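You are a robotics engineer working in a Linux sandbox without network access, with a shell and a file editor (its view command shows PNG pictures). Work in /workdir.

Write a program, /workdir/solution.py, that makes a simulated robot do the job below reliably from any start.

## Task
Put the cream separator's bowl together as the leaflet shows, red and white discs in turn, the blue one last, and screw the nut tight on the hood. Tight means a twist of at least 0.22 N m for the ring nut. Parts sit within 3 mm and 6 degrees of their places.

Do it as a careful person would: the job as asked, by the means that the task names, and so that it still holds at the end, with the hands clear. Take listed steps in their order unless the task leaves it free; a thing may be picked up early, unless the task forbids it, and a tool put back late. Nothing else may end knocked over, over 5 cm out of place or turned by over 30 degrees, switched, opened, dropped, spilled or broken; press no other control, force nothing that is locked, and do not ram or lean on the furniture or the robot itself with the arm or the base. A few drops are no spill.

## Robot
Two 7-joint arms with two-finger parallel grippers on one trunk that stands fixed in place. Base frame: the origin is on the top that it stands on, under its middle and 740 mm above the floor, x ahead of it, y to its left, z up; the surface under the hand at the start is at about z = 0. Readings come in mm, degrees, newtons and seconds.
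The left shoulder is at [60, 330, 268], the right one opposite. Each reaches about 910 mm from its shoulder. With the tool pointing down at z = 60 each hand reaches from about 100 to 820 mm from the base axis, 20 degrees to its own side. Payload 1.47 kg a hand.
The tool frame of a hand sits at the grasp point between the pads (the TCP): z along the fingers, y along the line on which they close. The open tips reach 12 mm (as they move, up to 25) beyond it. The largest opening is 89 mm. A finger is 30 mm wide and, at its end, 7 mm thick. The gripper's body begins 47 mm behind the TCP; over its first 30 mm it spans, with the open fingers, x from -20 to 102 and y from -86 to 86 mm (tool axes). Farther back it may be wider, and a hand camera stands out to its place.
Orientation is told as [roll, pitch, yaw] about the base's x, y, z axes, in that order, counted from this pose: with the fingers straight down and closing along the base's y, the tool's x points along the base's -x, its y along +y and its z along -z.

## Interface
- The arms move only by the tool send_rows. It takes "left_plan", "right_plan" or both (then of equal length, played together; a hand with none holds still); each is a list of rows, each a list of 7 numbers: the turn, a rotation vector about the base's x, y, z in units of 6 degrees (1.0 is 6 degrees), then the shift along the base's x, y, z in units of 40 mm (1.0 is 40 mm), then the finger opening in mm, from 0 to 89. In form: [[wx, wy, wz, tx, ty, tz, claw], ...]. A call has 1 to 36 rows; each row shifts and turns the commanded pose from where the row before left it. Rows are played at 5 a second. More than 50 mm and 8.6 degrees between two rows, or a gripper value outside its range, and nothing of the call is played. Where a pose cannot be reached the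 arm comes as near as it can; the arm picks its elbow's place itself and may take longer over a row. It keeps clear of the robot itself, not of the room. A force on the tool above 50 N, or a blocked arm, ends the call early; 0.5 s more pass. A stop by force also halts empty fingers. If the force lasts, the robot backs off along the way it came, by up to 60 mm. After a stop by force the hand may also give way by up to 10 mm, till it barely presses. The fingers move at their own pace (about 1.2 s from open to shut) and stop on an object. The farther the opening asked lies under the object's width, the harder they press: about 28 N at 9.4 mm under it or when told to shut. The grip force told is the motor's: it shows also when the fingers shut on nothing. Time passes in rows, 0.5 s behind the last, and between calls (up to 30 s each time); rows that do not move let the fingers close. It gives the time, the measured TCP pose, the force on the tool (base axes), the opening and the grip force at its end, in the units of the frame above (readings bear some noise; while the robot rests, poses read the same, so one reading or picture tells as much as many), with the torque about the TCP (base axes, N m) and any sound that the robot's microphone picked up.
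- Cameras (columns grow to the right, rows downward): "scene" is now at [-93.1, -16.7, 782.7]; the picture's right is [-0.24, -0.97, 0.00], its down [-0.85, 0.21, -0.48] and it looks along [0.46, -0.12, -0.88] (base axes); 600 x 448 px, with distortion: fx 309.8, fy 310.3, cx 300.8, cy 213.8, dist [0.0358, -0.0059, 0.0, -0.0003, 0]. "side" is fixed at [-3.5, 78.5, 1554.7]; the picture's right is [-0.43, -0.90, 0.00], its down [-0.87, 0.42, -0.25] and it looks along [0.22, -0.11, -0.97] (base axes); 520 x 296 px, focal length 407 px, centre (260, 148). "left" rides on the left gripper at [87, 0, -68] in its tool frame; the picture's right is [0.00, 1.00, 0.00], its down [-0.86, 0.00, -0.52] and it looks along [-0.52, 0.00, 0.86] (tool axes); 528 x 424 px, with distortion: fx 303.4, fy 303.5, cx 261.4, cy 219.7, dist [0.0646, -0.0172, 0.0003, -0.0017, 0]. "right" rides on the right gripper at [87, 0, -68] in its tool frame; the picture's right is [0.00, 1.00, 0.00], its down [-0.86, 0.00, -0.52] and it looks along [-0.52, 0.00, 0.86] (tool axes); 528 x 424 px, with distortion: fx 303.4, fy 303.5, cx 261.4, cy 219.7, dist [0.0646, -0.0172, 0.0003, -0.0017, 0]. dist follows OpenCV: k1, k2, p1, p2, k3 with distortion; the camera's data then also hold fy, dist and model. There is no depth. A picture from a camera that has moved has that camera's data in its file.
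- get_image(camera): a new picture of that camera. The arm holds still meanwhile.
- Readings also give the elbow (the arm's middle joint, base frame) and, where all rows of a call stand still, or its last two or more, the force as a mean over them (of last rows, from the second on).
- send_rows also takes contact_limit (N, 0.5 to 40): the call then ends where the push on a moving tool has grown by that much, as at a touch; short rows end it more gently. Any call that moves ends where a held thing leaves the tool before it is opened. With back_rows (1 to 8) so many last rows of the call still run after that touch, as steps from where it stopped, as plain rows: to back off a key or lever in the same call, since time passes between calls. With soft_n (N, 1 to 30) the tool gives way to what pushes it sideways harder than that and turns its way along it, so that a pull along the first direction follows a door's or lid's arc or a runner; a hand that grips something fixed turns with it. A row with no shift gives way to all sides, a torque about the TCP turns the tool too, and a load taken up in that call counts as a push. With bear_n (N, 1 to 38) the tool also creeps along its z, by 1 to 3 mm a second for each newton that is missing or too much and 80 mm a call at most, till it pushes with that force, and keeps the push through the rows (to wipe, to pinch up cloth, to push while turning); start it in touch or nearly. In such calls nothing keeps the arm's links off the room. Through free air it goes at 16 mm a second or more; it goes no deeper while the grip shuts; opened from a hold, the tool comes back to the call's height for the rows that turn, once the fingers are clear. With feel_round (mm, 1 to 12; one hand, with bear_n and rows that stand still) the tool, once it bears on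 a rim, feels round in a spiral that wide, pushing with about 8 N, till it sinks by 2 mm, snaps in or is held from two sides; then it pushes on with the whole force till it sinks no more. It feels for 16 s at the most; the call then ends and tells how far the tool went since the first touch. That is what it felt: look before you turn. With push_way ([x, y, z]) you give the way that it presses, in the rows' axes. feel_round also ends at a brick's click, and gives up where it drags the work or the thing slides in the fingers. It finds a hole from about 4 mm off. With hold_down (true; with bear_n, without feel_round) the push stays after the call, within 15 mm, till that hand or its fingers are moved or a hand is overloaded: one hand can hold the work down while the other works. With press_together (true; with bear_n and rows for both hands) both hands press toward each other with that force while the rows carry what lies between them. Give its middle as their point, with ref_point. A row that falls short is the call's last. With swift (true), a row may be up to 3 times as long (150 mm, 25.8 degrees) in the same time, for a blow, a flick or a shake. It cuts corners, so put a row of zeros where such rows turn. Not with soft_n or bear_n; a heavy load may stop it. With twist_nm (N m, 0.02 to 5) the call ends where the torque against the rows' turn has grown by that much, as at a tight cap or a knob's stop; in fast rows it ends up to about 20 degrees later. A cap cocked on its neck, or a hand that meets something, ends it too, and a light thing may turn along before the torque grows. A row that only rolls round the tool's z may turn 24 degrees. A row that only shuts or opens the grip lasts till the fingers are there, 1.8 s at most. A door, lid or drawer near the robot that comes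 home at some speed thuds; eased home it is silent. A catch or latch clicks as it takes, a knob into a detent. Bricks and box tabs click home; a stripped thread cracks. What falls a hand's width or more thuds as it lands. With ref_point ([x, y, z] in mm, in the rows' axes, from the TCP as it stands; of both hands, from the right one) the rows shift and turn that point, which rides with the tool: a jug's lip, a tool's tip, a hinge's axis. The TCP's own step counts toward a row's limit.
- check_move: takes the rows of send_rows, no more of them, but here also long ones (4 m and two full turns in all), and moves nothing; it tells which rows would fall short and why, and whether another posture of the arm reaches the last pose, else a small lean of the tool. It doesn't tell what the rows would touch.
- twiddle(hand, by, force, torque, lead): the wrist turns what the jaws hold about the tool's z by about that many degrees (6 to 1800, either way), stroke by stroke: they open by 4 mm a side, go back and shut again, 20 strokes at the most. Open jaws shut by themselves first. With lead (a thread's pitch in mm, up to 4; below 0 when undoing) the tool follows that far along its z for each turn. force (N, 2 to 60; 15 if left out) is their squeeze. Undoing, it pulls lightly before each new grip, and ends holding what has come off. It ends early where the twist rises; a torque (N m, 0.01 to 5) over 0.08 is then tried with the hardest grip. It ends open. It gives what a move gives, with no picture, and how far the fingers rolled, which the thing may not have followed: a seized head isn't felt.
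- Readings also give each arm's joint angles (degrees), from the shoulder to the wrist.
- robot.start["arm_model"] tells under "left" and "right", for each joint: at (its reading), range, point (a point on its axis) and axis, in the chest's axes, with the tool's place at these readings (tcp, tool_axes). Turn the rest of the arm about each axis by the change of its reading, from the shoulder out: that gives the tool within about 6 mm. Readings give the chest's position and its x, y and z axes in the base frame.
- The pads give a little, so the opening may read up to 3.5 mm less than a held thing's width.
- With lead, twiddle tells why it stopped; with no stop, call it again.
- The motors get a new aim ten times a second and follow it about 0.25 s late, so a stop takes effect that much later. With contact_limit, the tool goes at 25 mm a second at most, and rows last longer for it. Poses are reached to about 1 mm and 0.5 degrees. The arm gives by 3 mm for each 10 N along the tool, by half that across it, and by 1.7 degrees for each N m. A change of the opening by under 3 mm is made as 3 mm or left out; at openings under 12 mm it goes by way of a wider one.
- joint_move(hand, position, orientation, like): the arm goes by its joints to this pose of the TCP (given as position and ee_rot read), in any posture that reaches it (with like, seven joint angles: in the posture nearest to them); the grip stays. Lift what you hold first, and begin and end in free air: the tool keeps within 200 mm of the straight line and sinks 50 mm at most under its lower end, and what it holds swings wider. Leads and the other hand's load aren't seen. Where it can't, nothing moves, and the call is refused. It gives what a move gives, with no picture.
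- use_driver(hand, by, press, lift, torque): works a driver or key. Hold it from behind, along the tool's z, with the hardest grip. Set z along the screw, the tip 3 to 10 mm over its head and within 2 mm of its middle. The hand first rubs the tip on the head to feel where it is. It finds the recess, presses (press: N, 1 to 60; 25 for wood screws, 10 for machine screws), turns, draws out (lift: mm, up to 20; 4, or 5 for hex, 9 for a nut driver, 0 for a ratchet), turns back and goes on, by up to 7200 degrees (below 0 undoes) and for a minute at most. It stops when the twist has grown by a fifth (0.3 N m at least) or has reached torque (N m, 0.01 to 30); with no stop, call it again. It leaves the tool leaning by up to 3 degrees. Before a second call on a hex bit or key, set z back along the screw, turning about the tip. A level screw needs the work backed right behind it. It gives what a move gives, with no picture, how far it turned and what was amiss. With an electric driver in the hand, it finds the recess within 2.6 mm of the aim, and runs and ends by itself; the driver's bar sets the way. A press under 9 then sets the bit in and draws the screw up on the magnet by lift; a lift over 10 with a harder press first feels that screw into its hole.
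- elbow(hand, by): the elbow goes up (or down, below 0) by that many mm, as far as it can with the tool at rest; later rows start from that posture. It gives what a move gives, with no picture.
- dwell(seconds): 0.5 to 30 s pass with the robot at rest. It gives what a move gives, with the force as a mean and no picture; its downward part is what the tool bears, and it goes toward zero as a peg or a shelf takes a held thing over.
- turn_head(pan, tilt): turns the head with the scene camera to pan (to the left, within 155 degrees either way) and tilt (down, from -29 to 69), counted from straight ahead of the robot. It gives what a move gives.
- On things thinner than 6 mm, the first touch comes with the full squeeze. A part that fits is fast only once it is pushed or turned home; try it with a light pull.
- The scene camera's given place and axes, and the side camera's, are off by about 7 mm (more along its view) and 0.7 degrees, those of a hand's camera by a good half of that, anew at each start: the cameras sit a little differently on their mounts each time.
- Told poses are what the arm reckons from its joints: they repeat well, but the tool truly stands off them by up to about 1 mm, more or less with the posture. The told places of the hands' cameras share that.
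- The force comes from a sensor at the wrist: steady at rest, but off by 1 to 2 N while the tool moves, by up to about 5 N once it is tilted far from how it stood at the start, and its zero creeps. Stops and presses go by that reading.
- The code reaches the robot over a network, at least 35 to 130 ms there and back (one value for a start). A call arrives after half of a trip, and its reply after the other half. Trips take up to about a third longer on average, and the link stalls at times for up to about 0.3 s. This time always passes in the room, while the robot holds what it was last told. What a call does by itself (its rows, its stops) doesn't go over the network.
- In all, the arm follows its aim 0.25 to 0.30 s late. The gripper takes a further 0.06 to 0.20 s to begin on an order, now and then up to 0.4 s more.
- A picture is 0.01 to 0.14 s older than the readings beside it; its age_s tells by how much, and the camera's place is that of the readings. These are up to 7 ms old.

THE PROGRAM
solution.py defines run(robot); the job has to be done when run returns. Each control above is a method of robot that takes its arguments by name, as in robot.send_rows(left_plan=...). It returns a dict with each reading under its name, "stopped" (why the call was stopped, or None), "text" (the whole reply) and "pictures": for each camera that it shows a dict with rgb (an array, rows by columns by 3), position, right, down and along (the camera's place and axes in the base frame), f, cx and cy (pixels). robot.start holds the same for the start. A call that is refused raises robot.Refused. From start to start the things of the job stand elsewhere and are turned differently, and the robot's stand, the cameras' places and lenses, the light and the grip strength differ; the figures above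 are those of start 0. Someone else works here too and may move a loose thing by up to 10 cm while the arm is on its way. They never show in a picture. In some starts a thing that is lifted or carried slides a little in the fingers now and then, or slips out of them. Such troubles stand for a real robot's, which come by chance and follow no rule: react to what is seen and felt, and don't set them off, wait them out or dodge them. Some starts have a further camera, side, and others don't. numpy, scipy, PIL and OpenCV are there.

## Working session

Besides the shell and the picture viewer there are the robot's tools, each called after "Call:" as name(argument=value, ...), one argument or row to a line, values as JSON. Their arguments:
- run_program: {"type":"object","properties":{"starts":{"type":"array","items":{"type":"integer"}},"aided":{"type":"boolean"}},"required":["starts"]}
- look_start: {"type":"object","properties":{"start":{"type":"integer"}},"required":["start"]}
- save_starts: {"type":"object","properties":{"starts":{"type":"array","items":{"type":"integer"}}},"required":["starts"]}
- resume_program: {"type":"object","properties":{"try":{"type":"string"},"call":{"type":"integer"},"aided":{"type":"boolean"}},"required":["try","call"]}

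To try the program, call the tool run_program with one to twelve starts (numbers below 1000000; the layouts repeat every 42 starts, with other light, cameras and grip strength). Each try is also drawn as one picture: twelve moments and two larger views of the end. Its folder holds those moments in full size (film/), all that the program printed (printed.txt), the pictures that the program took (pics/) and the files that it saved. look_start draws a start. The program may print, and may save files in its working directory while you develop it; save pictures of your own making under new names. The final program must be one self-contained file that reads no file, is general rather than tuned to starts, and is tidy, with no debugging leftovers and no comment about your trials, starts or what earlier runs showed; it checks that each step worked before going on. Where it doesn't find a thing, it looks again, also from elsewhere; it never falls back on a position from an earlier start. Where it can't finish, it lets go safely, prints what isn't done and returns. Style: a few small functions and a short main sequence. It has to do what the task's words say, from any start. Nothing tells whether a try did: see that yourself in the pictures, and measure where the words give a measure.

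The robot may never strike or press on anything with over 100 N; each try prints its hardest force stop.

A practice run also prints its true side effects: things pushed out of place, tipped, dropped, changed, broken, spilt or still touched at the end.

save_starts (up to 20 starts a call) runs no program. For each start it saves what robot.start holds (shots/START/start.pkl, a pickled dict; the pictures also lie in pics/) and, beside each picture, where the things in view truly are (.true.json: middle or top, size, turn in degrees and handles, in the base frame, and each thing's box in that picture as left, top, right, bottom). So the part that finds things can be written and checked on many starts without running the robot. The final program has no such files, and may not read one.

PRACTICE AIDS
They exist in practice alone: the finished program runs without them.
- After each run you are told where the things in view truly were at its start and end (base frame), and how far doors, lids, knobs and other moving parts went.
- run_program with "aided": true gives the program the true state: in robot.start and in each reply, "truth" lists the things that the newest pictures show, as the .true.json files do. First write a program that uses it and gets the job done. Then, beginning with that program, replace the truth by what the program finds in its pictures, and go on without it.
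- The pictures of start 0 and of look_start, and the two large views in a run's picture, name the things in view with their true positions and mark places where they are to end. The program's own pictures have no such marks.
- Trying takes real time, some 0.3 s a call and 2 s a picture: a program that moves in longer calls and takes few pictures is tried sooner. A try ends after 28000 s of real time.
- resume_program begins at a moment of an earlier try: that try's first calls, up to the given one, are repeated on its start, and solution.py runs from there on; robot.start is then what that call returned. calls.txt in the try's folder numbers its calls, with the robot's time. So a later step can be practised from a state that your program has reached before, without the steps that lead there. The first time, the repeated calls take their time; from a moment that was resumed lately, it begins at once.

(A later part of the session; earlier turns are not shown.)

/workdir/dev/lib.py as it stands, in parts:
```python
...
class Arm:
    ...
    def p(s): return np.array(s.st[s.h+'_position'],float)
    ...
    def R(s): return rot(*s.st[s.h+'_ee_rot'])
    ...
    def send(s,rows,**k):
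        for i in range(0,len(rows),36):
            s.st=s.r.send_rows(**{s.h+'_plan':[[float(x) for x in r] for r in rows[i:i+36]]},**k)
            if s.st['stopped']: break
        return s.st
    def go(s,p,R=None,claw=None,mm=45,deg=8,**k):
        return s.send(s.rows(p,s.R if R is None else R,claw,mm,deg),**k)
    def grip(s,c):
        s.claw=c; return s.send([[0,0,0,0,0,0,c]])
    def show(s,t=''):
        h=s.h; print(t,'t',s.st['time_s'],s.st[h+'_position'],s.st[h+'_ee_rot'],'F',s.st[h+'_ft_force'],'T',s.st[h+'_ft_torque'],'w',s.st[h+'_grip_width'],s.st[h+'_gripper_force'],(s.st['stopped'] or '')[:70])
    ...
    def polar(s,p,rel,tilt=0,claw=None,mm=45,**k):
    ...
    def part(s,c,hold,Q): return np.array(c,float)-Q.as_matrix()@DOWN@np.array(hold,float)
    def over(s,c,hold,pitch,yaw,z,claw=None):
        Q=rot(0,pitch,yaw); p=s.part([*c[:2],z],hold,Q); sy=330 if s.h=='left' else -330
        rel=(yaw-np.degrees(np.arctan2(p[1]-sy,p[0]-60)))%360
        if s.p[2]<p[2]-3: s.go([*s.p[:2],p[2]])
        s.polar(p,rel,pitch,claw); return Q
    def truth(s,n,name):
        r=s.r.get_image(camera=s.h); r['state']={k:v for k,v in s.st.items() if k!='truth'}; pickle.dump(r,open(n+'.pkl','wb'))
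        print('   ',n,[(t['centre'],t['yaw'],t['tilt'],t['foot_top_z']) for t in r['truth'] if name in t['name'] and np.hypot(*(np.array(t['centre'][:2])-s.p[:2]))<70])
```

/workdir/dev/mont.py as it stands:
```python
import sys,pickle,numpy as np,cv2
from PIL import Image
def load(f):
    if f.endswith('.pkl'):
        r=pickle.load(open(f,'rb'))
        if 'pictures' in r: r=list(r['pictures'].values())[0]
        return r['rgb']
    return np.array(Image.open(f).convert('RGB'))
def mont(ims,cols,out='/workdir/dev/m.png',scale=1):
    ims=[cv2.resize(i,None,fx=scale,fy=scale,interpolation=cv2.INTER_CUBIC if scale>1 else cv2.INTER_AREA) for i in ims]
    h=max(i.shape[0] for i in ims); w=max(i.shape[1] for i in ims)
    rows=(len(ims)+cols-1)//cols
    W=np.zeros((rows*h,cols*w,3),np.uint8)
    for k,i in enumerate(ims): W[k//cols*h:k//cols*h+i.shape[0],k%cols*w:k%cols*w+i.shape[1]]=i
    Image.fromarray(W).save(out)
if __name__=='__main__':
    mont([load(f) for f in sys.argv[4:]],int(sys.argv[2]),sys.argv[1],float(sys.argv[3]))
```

View /workdir/dev/m.png

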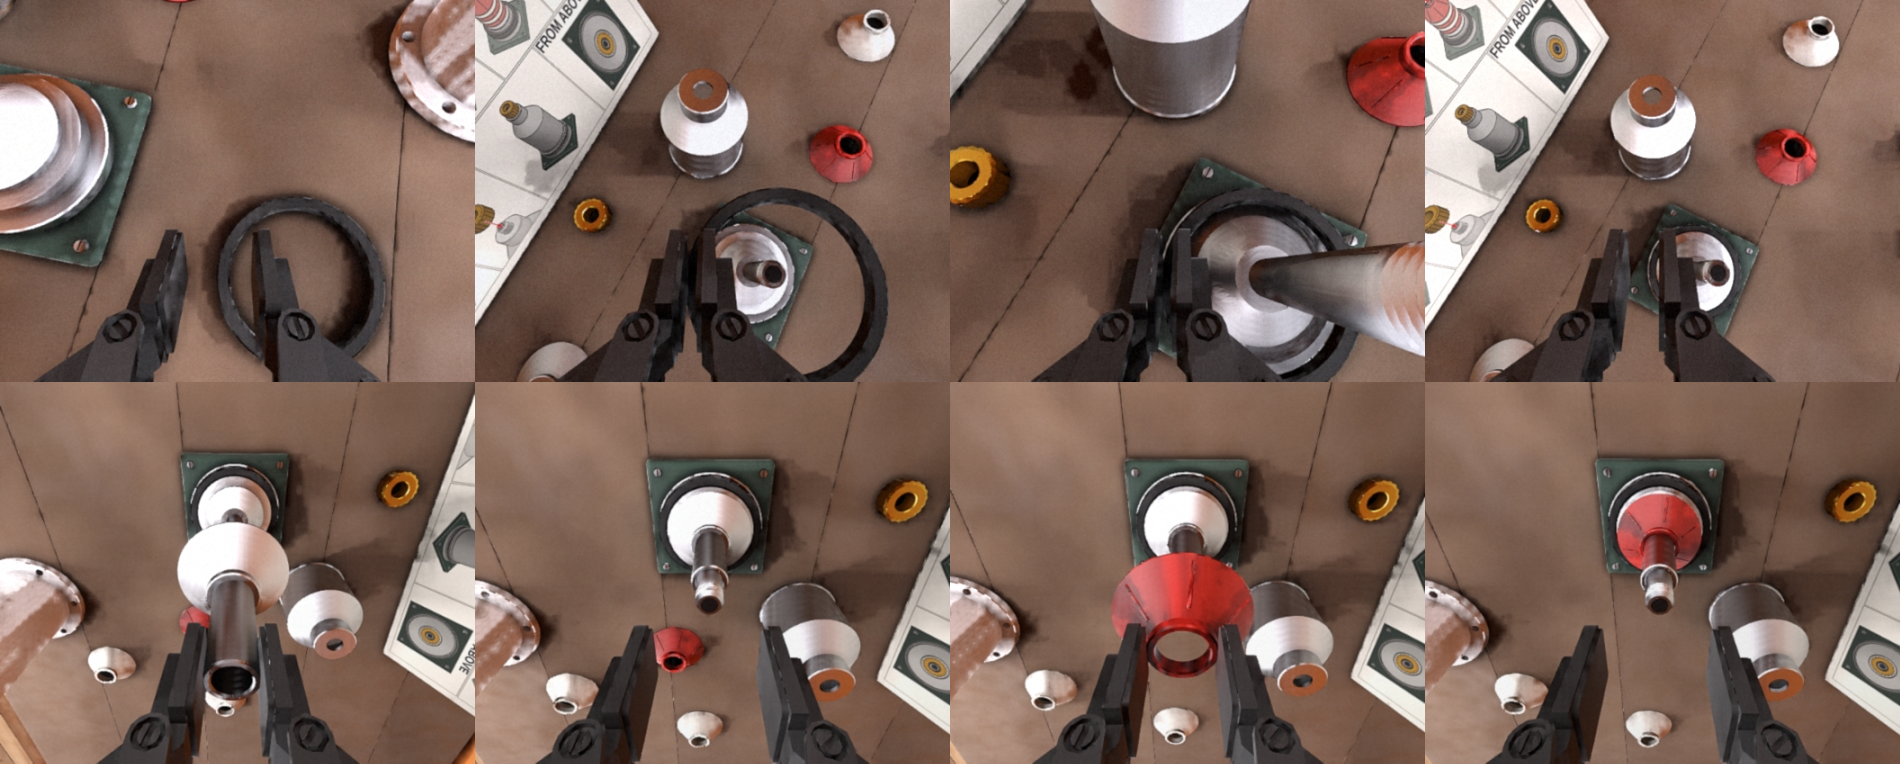

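```bash
cd /workdir; cat >> dev/lib.py <<'E'
    def extra(s):
        print('      >',[l for l in s.st['text'].split('\n') if not l.startswith(('left_','right_','time_s','chest','head pan')) and 'joints allow' not in l])
E
cat > dev/e6.py <<'E'
def run(robot):
    L=Arm(robot,'left'); R=Arm(robot,'right'); B=np.array([329,-199.8,0])
    R.show('start')
    for d in [(0,0,0),(.3,0,0),(.3,0,0),(.3,0,0),(.3,0,0),(-.3,0,0),(-.3,0,0),(-.3,0,0),(-.3,0,0),(0,.5,0),(0,.5,0),(0,-.5,0),(0,-.5,0),(0,0,20),(0,0,-20),(0,0,-10),(0,0,10)]:
        R.go(R.p+d); print(d,R.p,R.st['right_ee_rot'])
    hold=[0,0,46.3]
    for i,(A,c,n,off) in enumerate([(R,(315,-539),'smooth',(2,0)),(R,(222,-6),'ribbed',(0,2)),(L,(421,179),'smooth',(-2,0)),(L,(278,112),'ribbed',(2,2)),(L,(585,213),'cream',(0,0))]):
        if i==2: R.polar([300,-600,300],180)
        if n=='cream': hold=[0,0,49]
        y0=200 if A is R else 130; y1=200 if A is R else 120
        Q=A.over(c,hold,0,y0 if n!='cream' else 60,160,45); A.go(A.part([*c,0],hold,Q),Q); A.grip(20); A.show(n)
        Q=A.over(B,hold,0,y1,160); A.truth(f'held{i}',n)
        A.go(A.part(B+[*off,104],hold,Q),Q);A.go(A.part(B+[*off,88],hold,Q),Q,contact_limit=2,mm=2); A.show(f'{n} {off}'); A.truth(f'on{i}',n)
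        if A.st['stopped']:
            A.send([[0,0,0,0,0,0,20]]*3,bear_n=4,feel_round=4); A.show('feel'); A.extra(); A.truth(f'felt{i}',n)
        A.go([*A.p[:2],98+8*i],Q,contact_limit=4); A.show('seat'); A.grip(45); A.go([*A.p[:2],200]); A.truth(f'after{i}',n)
    L.polar([300,600,300],180)
    hold=[0,0,114]; c=(434,-313,0)
    Q=R.over(c,hold,0,90,100,60); R.go(R.part(c,hold,Q),Q); R.grip(20); R.show('hood'); R.truth('hood_grip','hood')
    Q=R.over(B,hold,0,110,155); R.truth('hood_held','hood')
    R.go(R.part(B+[0,0,20],hold,Q),Q,contact_limit=4); R.show('hood on'); R.truth('hood_on','hood')
    if R.p[2]>146:
        R.send([[0,0,0,0,0,0,20]]*3,bear_n=6,feel_round=4); R.show('feel'); R.extra(); R.truth('hood_felt','hood')
        R.go([*R.p[:2],134],Q,contact_limit=6); R.show('hood on')
    R.grip(60); R.go([*R.p[:2],210]); R.truth('hood_after','hood')
    hold=[0,0,27]; c=(503,-178,0)
    Q=R.over(c,hold,0,70,180,50); R.go(R.part(c,hold,Q),Q); R.grip(20); R.show('nut'); R.truth('nut_grip','nut')
    Q=R.over(B,hold,0,200,160); R.truth('nut_held','nut')
    R.go(R.part(B+[0,0,130],hold,Q),Q,contact_limit=3,mm=2); R.show('nut on'); R.truth('nut_on','nut')
E
cat dev/lib.py dev/e6.py > solution.py
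```

```text
(no output)
```

Call:
resume_program(
  try="007_start0",
  call=107,
  aided=true,
)

```text
start 0: the program ran to its end; ended at 310 s after 117 calls; force stops 0; side effects: bowl nut is still touched; picture: runs/008_start0/film.png
truly, at the start (base frame, mm): sealing ring middle [162.0, -162.0, 4.0], turned -108.0 degrees; disc carrier middle [448.0, -25.0, 42.0], turned -82.0 degrees; ribbed disc middle [222.0, -6.0, 13.0], turned -114.0 degrees; smooth disc middle [135.0, -455.0, 13.0], turned 30.0 degrees; ribbed disc middle [286.0, -374.0, 13.0], turned 72.0 degrees; smooth disc middle [421.0, 179.0, 13.0], turned 148.0 degrees; ribbed disc middle [278.0, 112.0, 13.0], turned -128.0 degrees; smooth disc middle [315.0, -539.0, 13.0], turned -64.0 degrees; cream disc middle [585.0, 213.0, 18.0], turned -146.0 degrees; bowl hood middle [434.0, -313.0, 52.0], turned 82.0 degrees; ring nut middle [503.0, -178.0, 8.0], turned 122.0 degrees; separator leaflet middle [648.0, -210.0, 133.0], turned -88.0 degrees
truly, at the end (base frame, mm): sealing ring middle [330.0, -200.0, 24.0], turned -99.0 degrees; disc carrier middle [330.0, -200.0, 76.0], turned -98.0 degrees; ribbed disc middle [331.0, -200.0, 71.0], turned -111.0 degrees; smooth disc middle [135.0, -455.0, 13.0], turned 30.0 degrees; ribbed disc middle [330.0, -200.0, 55.0], turned 152.0 degrees; smooth disc middle [330.0, -201.0, 79.0], turned 143.0 degrees; ribbed disc middle [331.0, -201.0, 87.0], turned -133.0 degrees; smooth disc middle [330.0, -200.0, 63.0], turned -57.0 degrees; cream disc middle [330.0, -201.0, 99.0], turned -86.0 degrees; bowl hood middle [330.0, -200.0, 80.0], turned 101.0 degrees; ring nut middle [330.0, -200.0, 150.0], turned -103.0 degrees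; separator leaflet middle [648.0, -210.0, 133.0], turned -88.0 degrees
, [42.0, 68.0]), ([331.0, -199.0, 110.0], -137.0, 1, [96.0, 124.0])]
feel t 248.9 [331.1, -198.7, 120.4] [0.4, -0.2, 119.8] F [-0.8, -0.4, 1.6] T [0.08, 0.02, -0.02] w 30.8 27.5 stopped in row 3 (left hand): it sank and bears again, or is held from
      > ['the left tool went since the first touch: [0.9, -0.6, -0.2]', 'stopped in row 3 (left hand): it sank and bears again, or is held from two sides; the commanded pose is now the measured one']
    felt3 [([331.0, -200.0, 71.0], -111.0, 0, [58.0, 84.0]), ([331.0, -200.0, 55.0], 152.0, 0, [42.0, 68.0]), ([331.0, -200.0, 87.0], -134.0, 0, [74.0, 100.0])]
seat t 250.6 [330.7, -199.8, 121.5] [0.0, 0.1, 119.8] F [0.3, -0.3, -0.1] T [0.04, 0.05, -0.02] w 30.8 27.9 
    after3 [([331.0, -200.0, 71.0], -111.0, 0, [58.0, 84.0]), ([331.0, -200.0, 55.0], 152.0, 0, [42.0, 68.0]), ([331.0, -201.0, 87.0], -133.0, 0, [74.0, 100.0])]
cream t 259.8 [585.3, 213.5, 49.5] [-0.1, -0.4, 60.3] F [0.4, 0.0, 0.2] T [0.02, 0.02, -0.02] w 31.5 27.9 
    held4 [([330.0, -202.0, 177.0], -87.0, 1, [160.0, 195.0])]
cream (0, 0) t 267.6 [328.9, -199.4, 137.5] [0.0, -0.2, 120.1] F [0.3, -0.2, -0.1] T [0.06, 0.0, 0.0] w 31.5 27.8 
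    on4 [([329.0, -201.0, 106.0], -86.0, 0, [88.0, 123.0])]
seat t 269.0 [329.3, -199.5, 131.5] [0.0, -0.2, 120.1] F [0.3, -0.3, 0.6] T [0.02, 0.03, -0.01] w 31.5 27.6 stopped in row 1 (left hand): the force on the tool changed by as much
    after4 [([330.0, -201.0, 99.0], -86.0, 0, [82.0, 117.0])]
hood t 282.7 [434.0, -312.8, 114.6] [-0.3, 0.3, 90.2] F [-0.1, 0.0, 0.2] T [-0.03, -0.1, -0.01] w 43.5 27.8 
    hood_grip [([435.0, -313.0, 52.0], 82.0, 0, [0.0, 104.0])]
    hood_held [([329.0, -200.0, 207.0], 102.0, 0, [154.0, 259.0])]
hood on t 292.1 [328.9, -199.6, 142.8] [-0.1, 0.0, 109.9] F [-0.2, 0.1, -1.7] T [-0.01, -0.02, 0.0] w 43.5 28.4 stopped in row 4 (right hand): the force on the tool changed by as muc
    hood_on [([329.0, -200.0, 80.0], 102.0, 0, [28.0, 132.0])]
    hood_after [([330.0, -200.0, 80.0], 101.0, 0, [28.0, 132.0])]
nut t 300.8 [504.0, -177.6, 26.5] [0.2, 0.2, 70.0] F [-0.4, 0.2, 0.0] T [0.03, -0.05, 0.0] w 35.9 27.6 
    nut_grip [([504.0, -179.0, 8.0], 122.0, 0, [0.0, 16.0])]
    nut_held [([330.0, -200.0, 167.0], -108.0, 1, [159.0, 176.0])]
nut on t 309.8 [329.1, -200.2, 169.2] [-0.1, 0.2, -160.0] F [-0.7, -0.2, 0.1] T [-0.01, -0.04, -0.01] w 35.9 27.8 stopped in row 10 (right hand): the force on the tool changed by as mu
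    nut_on [([330.0, -200.0, 150.0], -103.0, 0, [142.0, 158.0])]
```

```bash
cd /workdir/runs/008*; pwd; head -56 printed.txt; tail -3 calls.txt; python3 ../../dev/mont.py ../../dev/m.png 4 0.9 held0.pkl on0.pkl after0.pkl after4.pkl hood_held.pkl hood_after.pkl nut_held.pkl nut_on.pkl
```

```text
/workdir/runs/008_start0
start t 135.9 [328.2, -199.7, 199.7] [0.3, -0.1, -89.8] F [0.2, 0.1, -0.4] T [0.0, 0.04, 0.0] w 44.8 0.1 
(0, 0, 0) [ 328.5 -199.5  200. ] [0.2, -0.1, -89.8]
(0.3, 0, 0) [ 328.4 -199.5  199.9] [0.2, -0.1, -89.8]
(0.3, 0, 0) [ 329.5 -199.8  199.9] [0.2, -0.1, -89.8]
(0.3, 0, 0) [ 329.4 -199.8  199.9] [0.2, -0.1, -89.8]
(0.3, 0, 0) [ 329.4 -199.8  199.9] [0.2, -0.1, -89.8]
(-0.3, 0, 0) [ 329.4 -199.8  199.9] [0.2, -0.1, -89.8]
(-0.3, 0, 0) [ 329.4 -199.8  199.9] [0.2, -0.1, -89.8]
(-0.3, 0, 0) [ 329.4 -199.8  199.9] [0.2, -0.1, -89.8]
(-0.3, 0, 0) [ 328.3 -199.6  199.8] [0.2, -0.1, -89.8]
(0, 0.5, 0) [ 328.6 -198.3  199.8] [0.2, -0.1, -89.8]
(0, 0.5, 0) [ 328.6 -198.3  199.9] [0.2, -0.1, -89.8]
(0, -0.5, 0) [ 328.6 -198.3  199.9] [0.2, -0.1, -89.8]
(0, -0.5, 0) [ 328.4 -199.6  199.7] [0.2, -0.1, -89.8]
(0, 0, 20) [ 328.  -199.6  219.7] [0.2, -0.1, -89.8]
(0, 0, -20) [ 329.2 -199.1  200.4] [0.1, -0.1, -89.9]
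(0, 0, -10) [ 328.3 -199.1  190.2] [0.1, -0.1, -89.8]
(0, 0, 10) [ 328.8 -199.7  200.2] [0.2, -0.1, -89.8]
smooth t 156.7 [315.0, -538.9, 45.8] [-0.1, 0.0, -159.9] F [0.1, 0.3, 0.2] T [-0.05, 0.03, 0.0] w 31.5 28.4 
    held0 [([330.0, -200.0, 174.0], -64.0, 0, [161.0, 187.0])]
smooth (2, 0) t 163.4 [331.1, -200.5, 145.2] [0.0, -0.1, -159.9] F [0.2, 0.2, -0.1] T [-0.03, 0.03, 0.0] w 31.5 27.8 stopped in row 5 (right hand): the force on the tool changed by as muc
    on0 [([332.0, -201.0, 113.0], -64.0, 1, [99.0, 126.0])]
feel t 167.8 [330.3, -200.0, 134.3] [-0.3, -0.6, -160.0] F [-0.1, 0.2, -0.1] T [-0.04, 0.01, -0.01] w 31.5 27.8 stopped in row 3 (right hand): it sank and bears again, or is held fro
      > ['the right tool went since the first touch: [-1.6, 0.3, -10.8]', 'stopped in row 3 (right hand): it sank and bears again, or is held from two sides; the commanded pose is now the measured one']
    felt0 [([329.0, -201.0, 102.0], -64.0, 9, [83.0, 121.0])]
seat t 170.0 [329.8, -200.1, 97.7] [-0.1, 0.4, -160.0] F [0.2, 0.2, -0.2] T [-0.01, 0.03, 0.0] w 31.5 27.7 
    after0 [([330.0, -200.0, 63.0], -63.0, 0, [50.0, 76.0])]
ribbed t 179.7 [221.3, -6.0, 46.4] [0.0, 0.1, -160.0] F [0.2, 0.1, 0.2] T [-0.02, 0.03, 0.0] w 31.5 28.2 
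    held1 [([330.0, -199.0, 174.0], -114.0, 0, [160.0, 187.0]), ([331.0, -200.0, 55.0], 146.0, 0, [42.0, 68.0])]
ribbed (0, 2) t 187.1 [328.9, -198.1, 144.5] [0.0, -0.1, -160.0] F [0.2, -0.4, 0.3] T [-0.07, 0.02, 0.0] w 31.5 28.1 stopped in row 5 (right hand): the force on the tool changed by as muc
    on1 [([329.0, -199.0, 111.0], -114.0, 0, [98.0, 125.0]), ([330.0, -200.0, 55.0], 147.0, 0, [42.0, 68.0])]
feel t 194.1 [329.9, -198.9, 104.3] [-0.3, -0.2, -160.0] F [0.1, 0.1, 0.5] T [-0.03, 0.04, 0.0] w 31.5 27.6 stopped in row 3 (right hand): it sank and bears again, or is held fro
      > ['the right tool went since the first touch: [0.4, -0.5, -39.3]', 'stopped in row 3 (right hand): it sank and bears again, or is held from two sides; the commanded pose is now the measured one']
    felt1 [([330.0, -199.0, 71.0], -114.0, 0, [58.0, 84.0]), ([330.0, -200.0, 55.0], 148.0, 0, [42.0, 68.0])]
seat t 195.0 [329.7, -199.1, 105.3] [0.0, 0.1, -160.0] F [0.1, 0.0, -0.3] T [0.01, 0.03, 0.0] w 31.5 27.8 
    after1 [([330.0, -199.0, 71.0], -115.0, 0, [58.0, 84.0]), ([330.0, -200.0, 55.0], 148.0, 0, [42.0, 68.0])]
smooth t 206.4 [422.3, 179.6, 46.8] [0.1, 0.0, 130.0] F [0.2, -0.3, 0.4] T [0.04, 0.03, -0.01] w 31.9 28.4 
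    held2 [([329.0, -200.0, 173.0], 138.0, 0, [160.0, 187.0]), ([330.0, -200.0, 63.0], -61.0, 0, [50.0, 76.0])]
smooth (-2, 0) t 213.2 [327.0, -200.2, 147.0] [0.1, 0.2, 120.0] F [0.1, 0.2, 0.2] T [-0.02, 0.01, -0.02] w 31.9 28.3 stopped in row 4 (left hand): the force on the tool changed by as much
    on2 [([327.0, -200.0, 113.0], 138.0, 0, [100.0, 126.0]), ([330.0, -200.0, 63.0], -61.0, 0, [50.0, 76.0])]
feel t 219.9 [330.3, -200.8, 113.0] [-0.2, 0.2, 119.6] F [0.4, -0.1, 0.8] T [0.06, 0.08, 0.0] w 31.9 27.7 stopped in row 3 (left hand): it sank and bears again, or is held from
      > ['the left tool went since the first touch: [2.7, 0.0, -34.0]', 'stopped in row 3 (left hand): it sank and bears again, or is held from two sides; the commanded pose is now the measured one']
    felt2 [([330.0, -200.0, 79.0], 138.0, 0, [66.0, 92.0]), ([329.0, -201.0, 63.0], -63.0, 0, [50.0, 76.0])]
seat t 220.8 [330.3, -200.7, 113.8] [-0.2, 0.2, 120.0] F [0.3, -0.1, 0.2] T [0.04, 0.03, -0.01] w 31.9 28.0 
    after2 [([330.0, -200.0, 79.0], 138.0, 0, [66.0, 92.0]), ([329.0, -201.0, 63.0], -62.0, 0, [50.0, 76.0])]
ribbed t 229.1 [277.5, 112.1, 46.5] [0.0, -0.2, 129.9] F [-0.1, 0.1, 0.1] T [-0.02, -0.02, -0.01] w 31.2 28.2 
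    held3 [([330.0, -200.0, 71.0], -116.0, 0, [58.0, 84.0]), ([330.0, -201.0, 55.0], 146.0, 0, [42.0, 68.0]), ([329.0, -200.0, 172.0], -137.0, 0, [159.0, 186.0])]
ribbed (2, 2) t 236.5 [330.2, -198.4, 143.4] [0.2, -0.1, 119.8] F [-0.3, -0.8, -0.4] T [0.0, 0.06, -0.02] w 31.2 27.8 stopped in row 6 (left hand): the force on the tool changed by as much
    on3 [([331.0, -199.0, 71.0], -116.0, 0, [58.0, 84.0]), ([330.0, -200.0, 55.0], 146.0, 0, [42.0, 68.0]), ([331.0, -199.0, 110.0], -137.0, 1, [96.0, 124.0])]
feel t 248.9 [331.1, -198.7, 120.4] [0.4, -0.2, 119.8] F [-0.8, -0.4, 1.6] T [0.08, 0.02, -0.02] w 30.8 27.5 stopped in row 3 (left hand): it sank and bears again, or is held from
      > ['the left tool went since the first touch: [0.9, -0.6, -0.2]', 'stopped in row 3 (left hand): it sank and bears again, or is held from two sides; the commanded pose is now the measured one']
    felt3 [([331.0, -200.0, 71.0], -111.0, 0, [58.0, 84.0]), ([331.0, -200.0, 55.0], 152.0, 0, [42.0, 68.0]), ([331.0, -200.0, 87.0], -134.0, 0, [74.0, 100.0])]
seat t 250.6 [330.7, -199.8, 121.5] [0.0, 0.1, 119.8] F [0.3, -0.3, -0.1] T [0.04, 0.05, -0.02] w 30.8 27.9 
    after3 [([331.0, -200.0, 71.0], -111.0, 0, [58.0, 84.0]), ([331.0, -200.0, 55.0], 152.0, 0, [42.0, 68.0]), ([331.0, -201.0, 87.0], -133.0, 0, [74.0, 100.0])]
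cream t 259.8 [585.3, 213.5, 49.5] [-0.1, -0.4, 60.3] F [0.4, 0.0, 0.2] T [0.02, 0.02, -0.02] w 31.5 27.9 
    held4 [([330.0, -202.0, 177.0], -87.0, 1, [160.0, 195.0])]
222 307.1 s get_image
223 309.8 s send_rows
224 309.9 s get_image
```

View /workdir/dev/m.png

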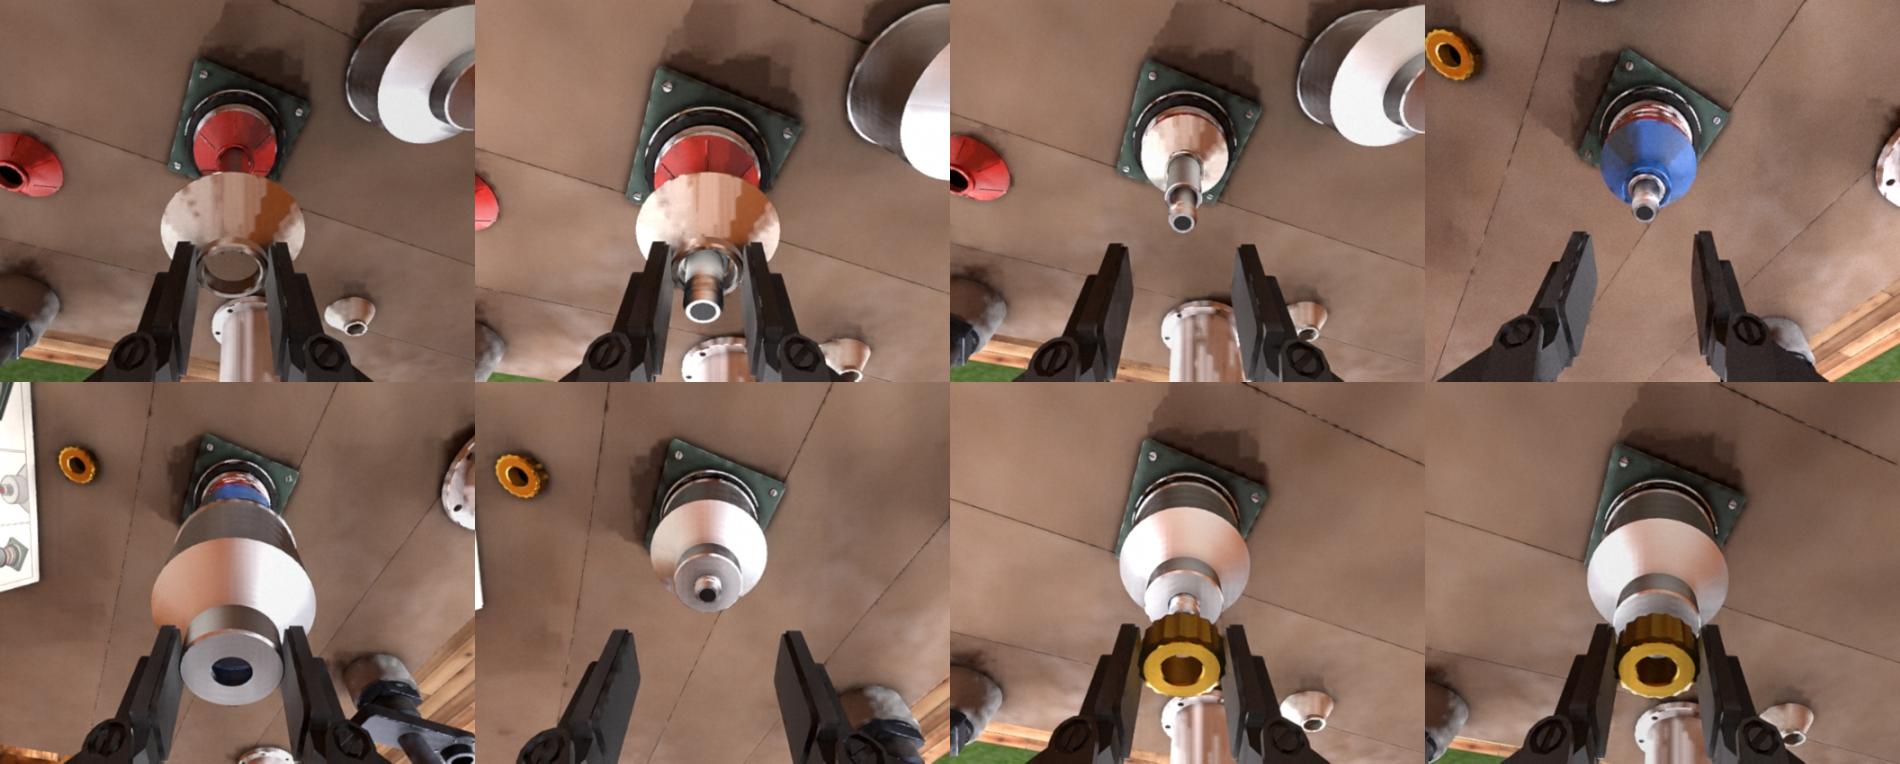

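```bash
cd /workdir; cat > dev/e7.py <<'E'
def run(robot):
    R=Arm(robot,'right')
    R.show('start')
    for i in range(8):
        R.st=robot.twiddle(hand='right',by=360,force=15,torque=0.35,lead=2); R.show('tw'); R.extra(); print({k:v for k,v in R.st.items() if not k.startswith(('left','right_','text','truth','pict','chest','head'))}); R.truth(f'tw{i}','nut')
E
cat dev/lib.py dev/e7.py > solution.py
```

```text
(no output)
```

Call:
resume_program(
  try="008_start0",
  call=223,
  aided=true,
)

```text
start 0: the program ran to its end; ended at 497 s after 16 calls; force stops 0; side effects: none; picture: runs/009_start0/film.png
truly, at the start (base frame, mm): sealing ring middle [162.0, -162.0, 4.0], turned -108.0 degrees; disc carrier middle [448.0, -25.0, 42.0], turned -82.0 degrees; ribbed disc middle [222.0, -6.0, 13.0], turned -114.0 degrees; smooth disc middle [135.0, -455.0, 13.0], turned 30.0 degrees; ribbed disc middle [286.0, -374.0, 13.0], turned 72.0 degrees; smooth disc middle [421.0, 179.0, 13.0], turned 148.0 degrees; ribbed disc middle [278.0, 112.0, 13.0], turned -128.0 degrees; smooth disc middle [315.0, -539.0, 13.0], turned -64.0 degrees; cream disc middle [585.0, 213.0, 18.0], turned -146.0 degrees; bowl hood middle [434.0, -313.0, 52.0], turned 82.0 degrees; ring nut middle [503.0, -178.0, 8.0], turned 122.0 degrees; separator leaflet middle [648.0, -210.0, 133.0], turned -88.0 degrees
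truly, at the end (base frame, mm): sealing ring middle [330.0, -200.0, 24.0], turned -99.0 degrees; disc carrier middle [330.0, -200.0, 76.0], turned -98.0 degrees; ribbed disc middle [331.0, -200.0, 71.0], turned -111.0 degrees; smooth disc middle [135.0, -455.0, 13.0], turned 30.0 degrees; ribbed disc middle [330.0, -200.0, 55.0], turned 152.0 degrees; smooth disc middle [330.0, -201.0, 79.0], turned 143.0 degrees; ribbed disc middle [331.0, -201.0, 87.0], turned -133.0 degrees; smooth disc middle [330.0, -200.0, 63.0], turned -57.0 degrees; cream disc middle [330.0, -201.0, 99.0], turned -86.0 degrees; bowl hood middle [330.0, -200.0, 80.0], turned 101.0 degrees; ring nut middle [330.0, -200.0, 140.0], turned 167.0 degrees; separator leaflet middle [648.0, -210.0, 133.0], turned -88.0 degrees
358.5 [328.9, -200.0, 164.9] [0.1, -0.1, 20.1] F [-0.1, 0.3, -0.1] T [-0.05, -0.02, 0.01] w 54.0 0.0 
      > ['fingers rolled: 360.0', 'strokes: 3']
{'stopped': None, 'time_s': 358.5, 'fingers rolled': 360.0, 'strokes': 3}
    tw1 [([330.0, -200.0, 146.0], -102.0, 0, [138.0, 154.0])]
tw t 387.4 [329.3, -200.0, 162.4] [-0.1, 0.0, 19.7] F [-0.1, 0.2, 0.1] T [-0.03, -0.01, 0.0] w 54.0 0.0 
      > ['fingers rolled: 360.0', 'strokes: 3']
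{'stopped': None, 'time_s': 387.4, 'fingers rolled': 360.0, 'strokes': 3}
    tw2 [([330.0, -200.0, 144.0], -102.0, 0, [136.0, 152.0])]
tw t 416.7 [329.7, -200.0, 160.1] [0.0, 0.4, 19.5] F [-0.1, 0.0, 0.1] T [-0.02, -0.01, 0.01] w 54.0 0.1 
      > ['fingers rolled: 360.0', 'strokes: 3']
{'stopped': None, 'time_s': 416.7, 'fingers rolled': 360.0, 'strokes': 3}
    tw3 [([330.0, -200.0, 142.0], -102.0, 0, [134.0, 150.0])]
tw t 445.6 [329.3, -200.1, 157.9] [0.3, 0.7, 19.4] F [0.1, 0.3, 0.0] T [-0.05, 0.01, 0.01] w 54.0 0.2 
      > ['fingers rolled: 360.0', 'strokes: 3']
{'stopped': None, 'time_s': 445.6, 'fingers rolled': 360.0, 'strokes': 3}
    tw4 [([330.0, -200.0, 140.0], -102.0, 0, [132.0, 148.0])]
tw t 471.8 [329.0, -199.8, 157.1] [0.1, -0.2, 129.6] F [0.3, 0.1, -0.1] T [-0.03, 0.05, 0.01] w 54.0 0.1 the twist at the wrist rose to the torque asked for
      > ['fingers rolled: 109.0', 'strokes: 3', 'stopped: the twist at the wrist rose to the torque asked for']
{'stopped': 'the twist at the wrist rose to the torque asked for', 'time_s': 471.8, 'fingers rolled': 109.0, 'strokes': 3}
    tw5 [([330.0, -200.0, 140.0], 167.0, 0, [132.0, 148.0])]
tw t 484.3 [329.0, -199.7, 156.9] [0.1, -0.1, 130.1] F [0.2, 0.3, 0.0] T [-0.06, 0.03, 0.01] w 52.1 0.1 the twist at the wrist rose to the torque asked for
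      > ['fingers rolled: 0.0', 'strokes: 2', 'stopped: the twist at the wrist rose to the torque asked for']
{'stopped': 'the twist at the wrist rose to the torque asked for', 'time_s': 484.3, 'fingers rolled': 0.0, 'strokes': 2}
    tw6 [([330.0, -200.0, 140.0], 167.0, 0, [132.0, 148.0])]
tw t 496.9 [328.8, -199.0, 156.5] [0.1, -0.1, 129.5] F [0.3, 0.3, 0.1] T [-0.05, 0.05, 0.02] w 52.1 0.0 the twist at the wrist rose to the torque asked for
      > ['fingers rolled: 1.0', 'strokes: 2', 'stopped: the twist at the wrist rose to the torque asked for']
{'stopped': 'the twist at the wrist rose to the torque asked for', 'time_s': 496.9, 'fingers rolled': 1.0, 'strokes': 2}
    tw7 [([330.0, -200.0, 140.0], 167.0, 0, [132.0, 148.0])]
```

```bash
cd /workdir/runs/009*; pwd; head -20 printed.txt
```

```text
/workdir/runs/009_start0
start t 309.8 [329.1, -200.1, 169.4] [-0.1, 0.2, -160.0] F [-0.7, -0.2, 0.1] T [-0.01, -0.04, -0.01] w 35.9 28.1 stopped in row 10 (right hand): the force on the tool changed by as mu
tw t 329.5 [329.2, -199.9, 167.2] [-0.1, -0.1, 20.0] F [0.0, 0.1, 0.0] T [-0.01, 0.0, 0.0] w 54.0 0.0 
      > ['fingers rolled: 360.0', 'strokes: 3']
{'stopped': None, 'time_s': 329.5, 'fingers rolled': 360.0, 'strokes': 3}
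    tw0 [([330.0, -200.0, 148.0], -103.0, 0, [140.0, 156.0])]
tw t 358.5 [328.9, -200.0, 164.9] [0.1, -0.1, 20.1] F [-0.1, 0.3, -0.1] T [-0.05, -0.02, 0.01] w 54.0 0.0 
      > ['fingers rolled: 360.0', 'strokes: 3']
{'stopped': None, 'time_s': 358.5, 'fingers rolled': 360.0, 'strokes': 3}
    tw1 [([330.0, -200.0, 146.0], -102.0, 0, [138.0, 154.0])]
tw t 387.4 [329.3, -200.0, 162.4] [-0.1, 0.0, 19.7] F [-0.1, 0.2, 0.1] T [-0.03, -0.01, 0.0] w 54.0 0.0 
      > ['fingers rolled: 360.0', 'strokes: 3']
{'stopped': None, 'time_s': 387.4, 'fingers rolled': 360.0, 'strokes': 3}
    tw2 [([330.0, -200.0, 144.0], -102.0, 0, [136.0, 152.0])]
tw t 416.7 [329.7, -200.0, 160.1] [0.0, 0.4, 19.5] F [-0.1, 0.0, 0.1] T [-0.02, -0.01, 0.01] w 54.0 0.1 
      > ['fingers rolled: 360.0', 'strokes: 3']
{'stopped': None, 'time_s': 416.7, 'fingers rolled': 360.0, 'strokes': 3}
    tw3 [([330.0, -200.0, 142.0], -102.0, 0, [134.0, 150.0])]
tw t 445.6 [329.3, -200.1, 157.9] [0.3, 0.7, 19.4] F [0.1, 0.3, 0.0] T [-0.05, 0.01, 0.01] w 54.0 0.2 
      > ['fingers rolled: 360.0', 'strokes: 3']
{'stopped': None, 'time_s': 445.6, 'fingers rolled': 360.0, 'strokes': 3}
```

```bash
cd /workdir; python3 dev/mont.py dev/m.png 6 0.62 $(for s in $(seq 0 29); do echo shots/$s/pics/000_right.png; done); python3 dev/mont.py dev/m2.png 5 0.65 $(for s in $(seq 10 29); do echo shots/$s/pics/000_scene.png; done)
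```

```text
(no output)
```

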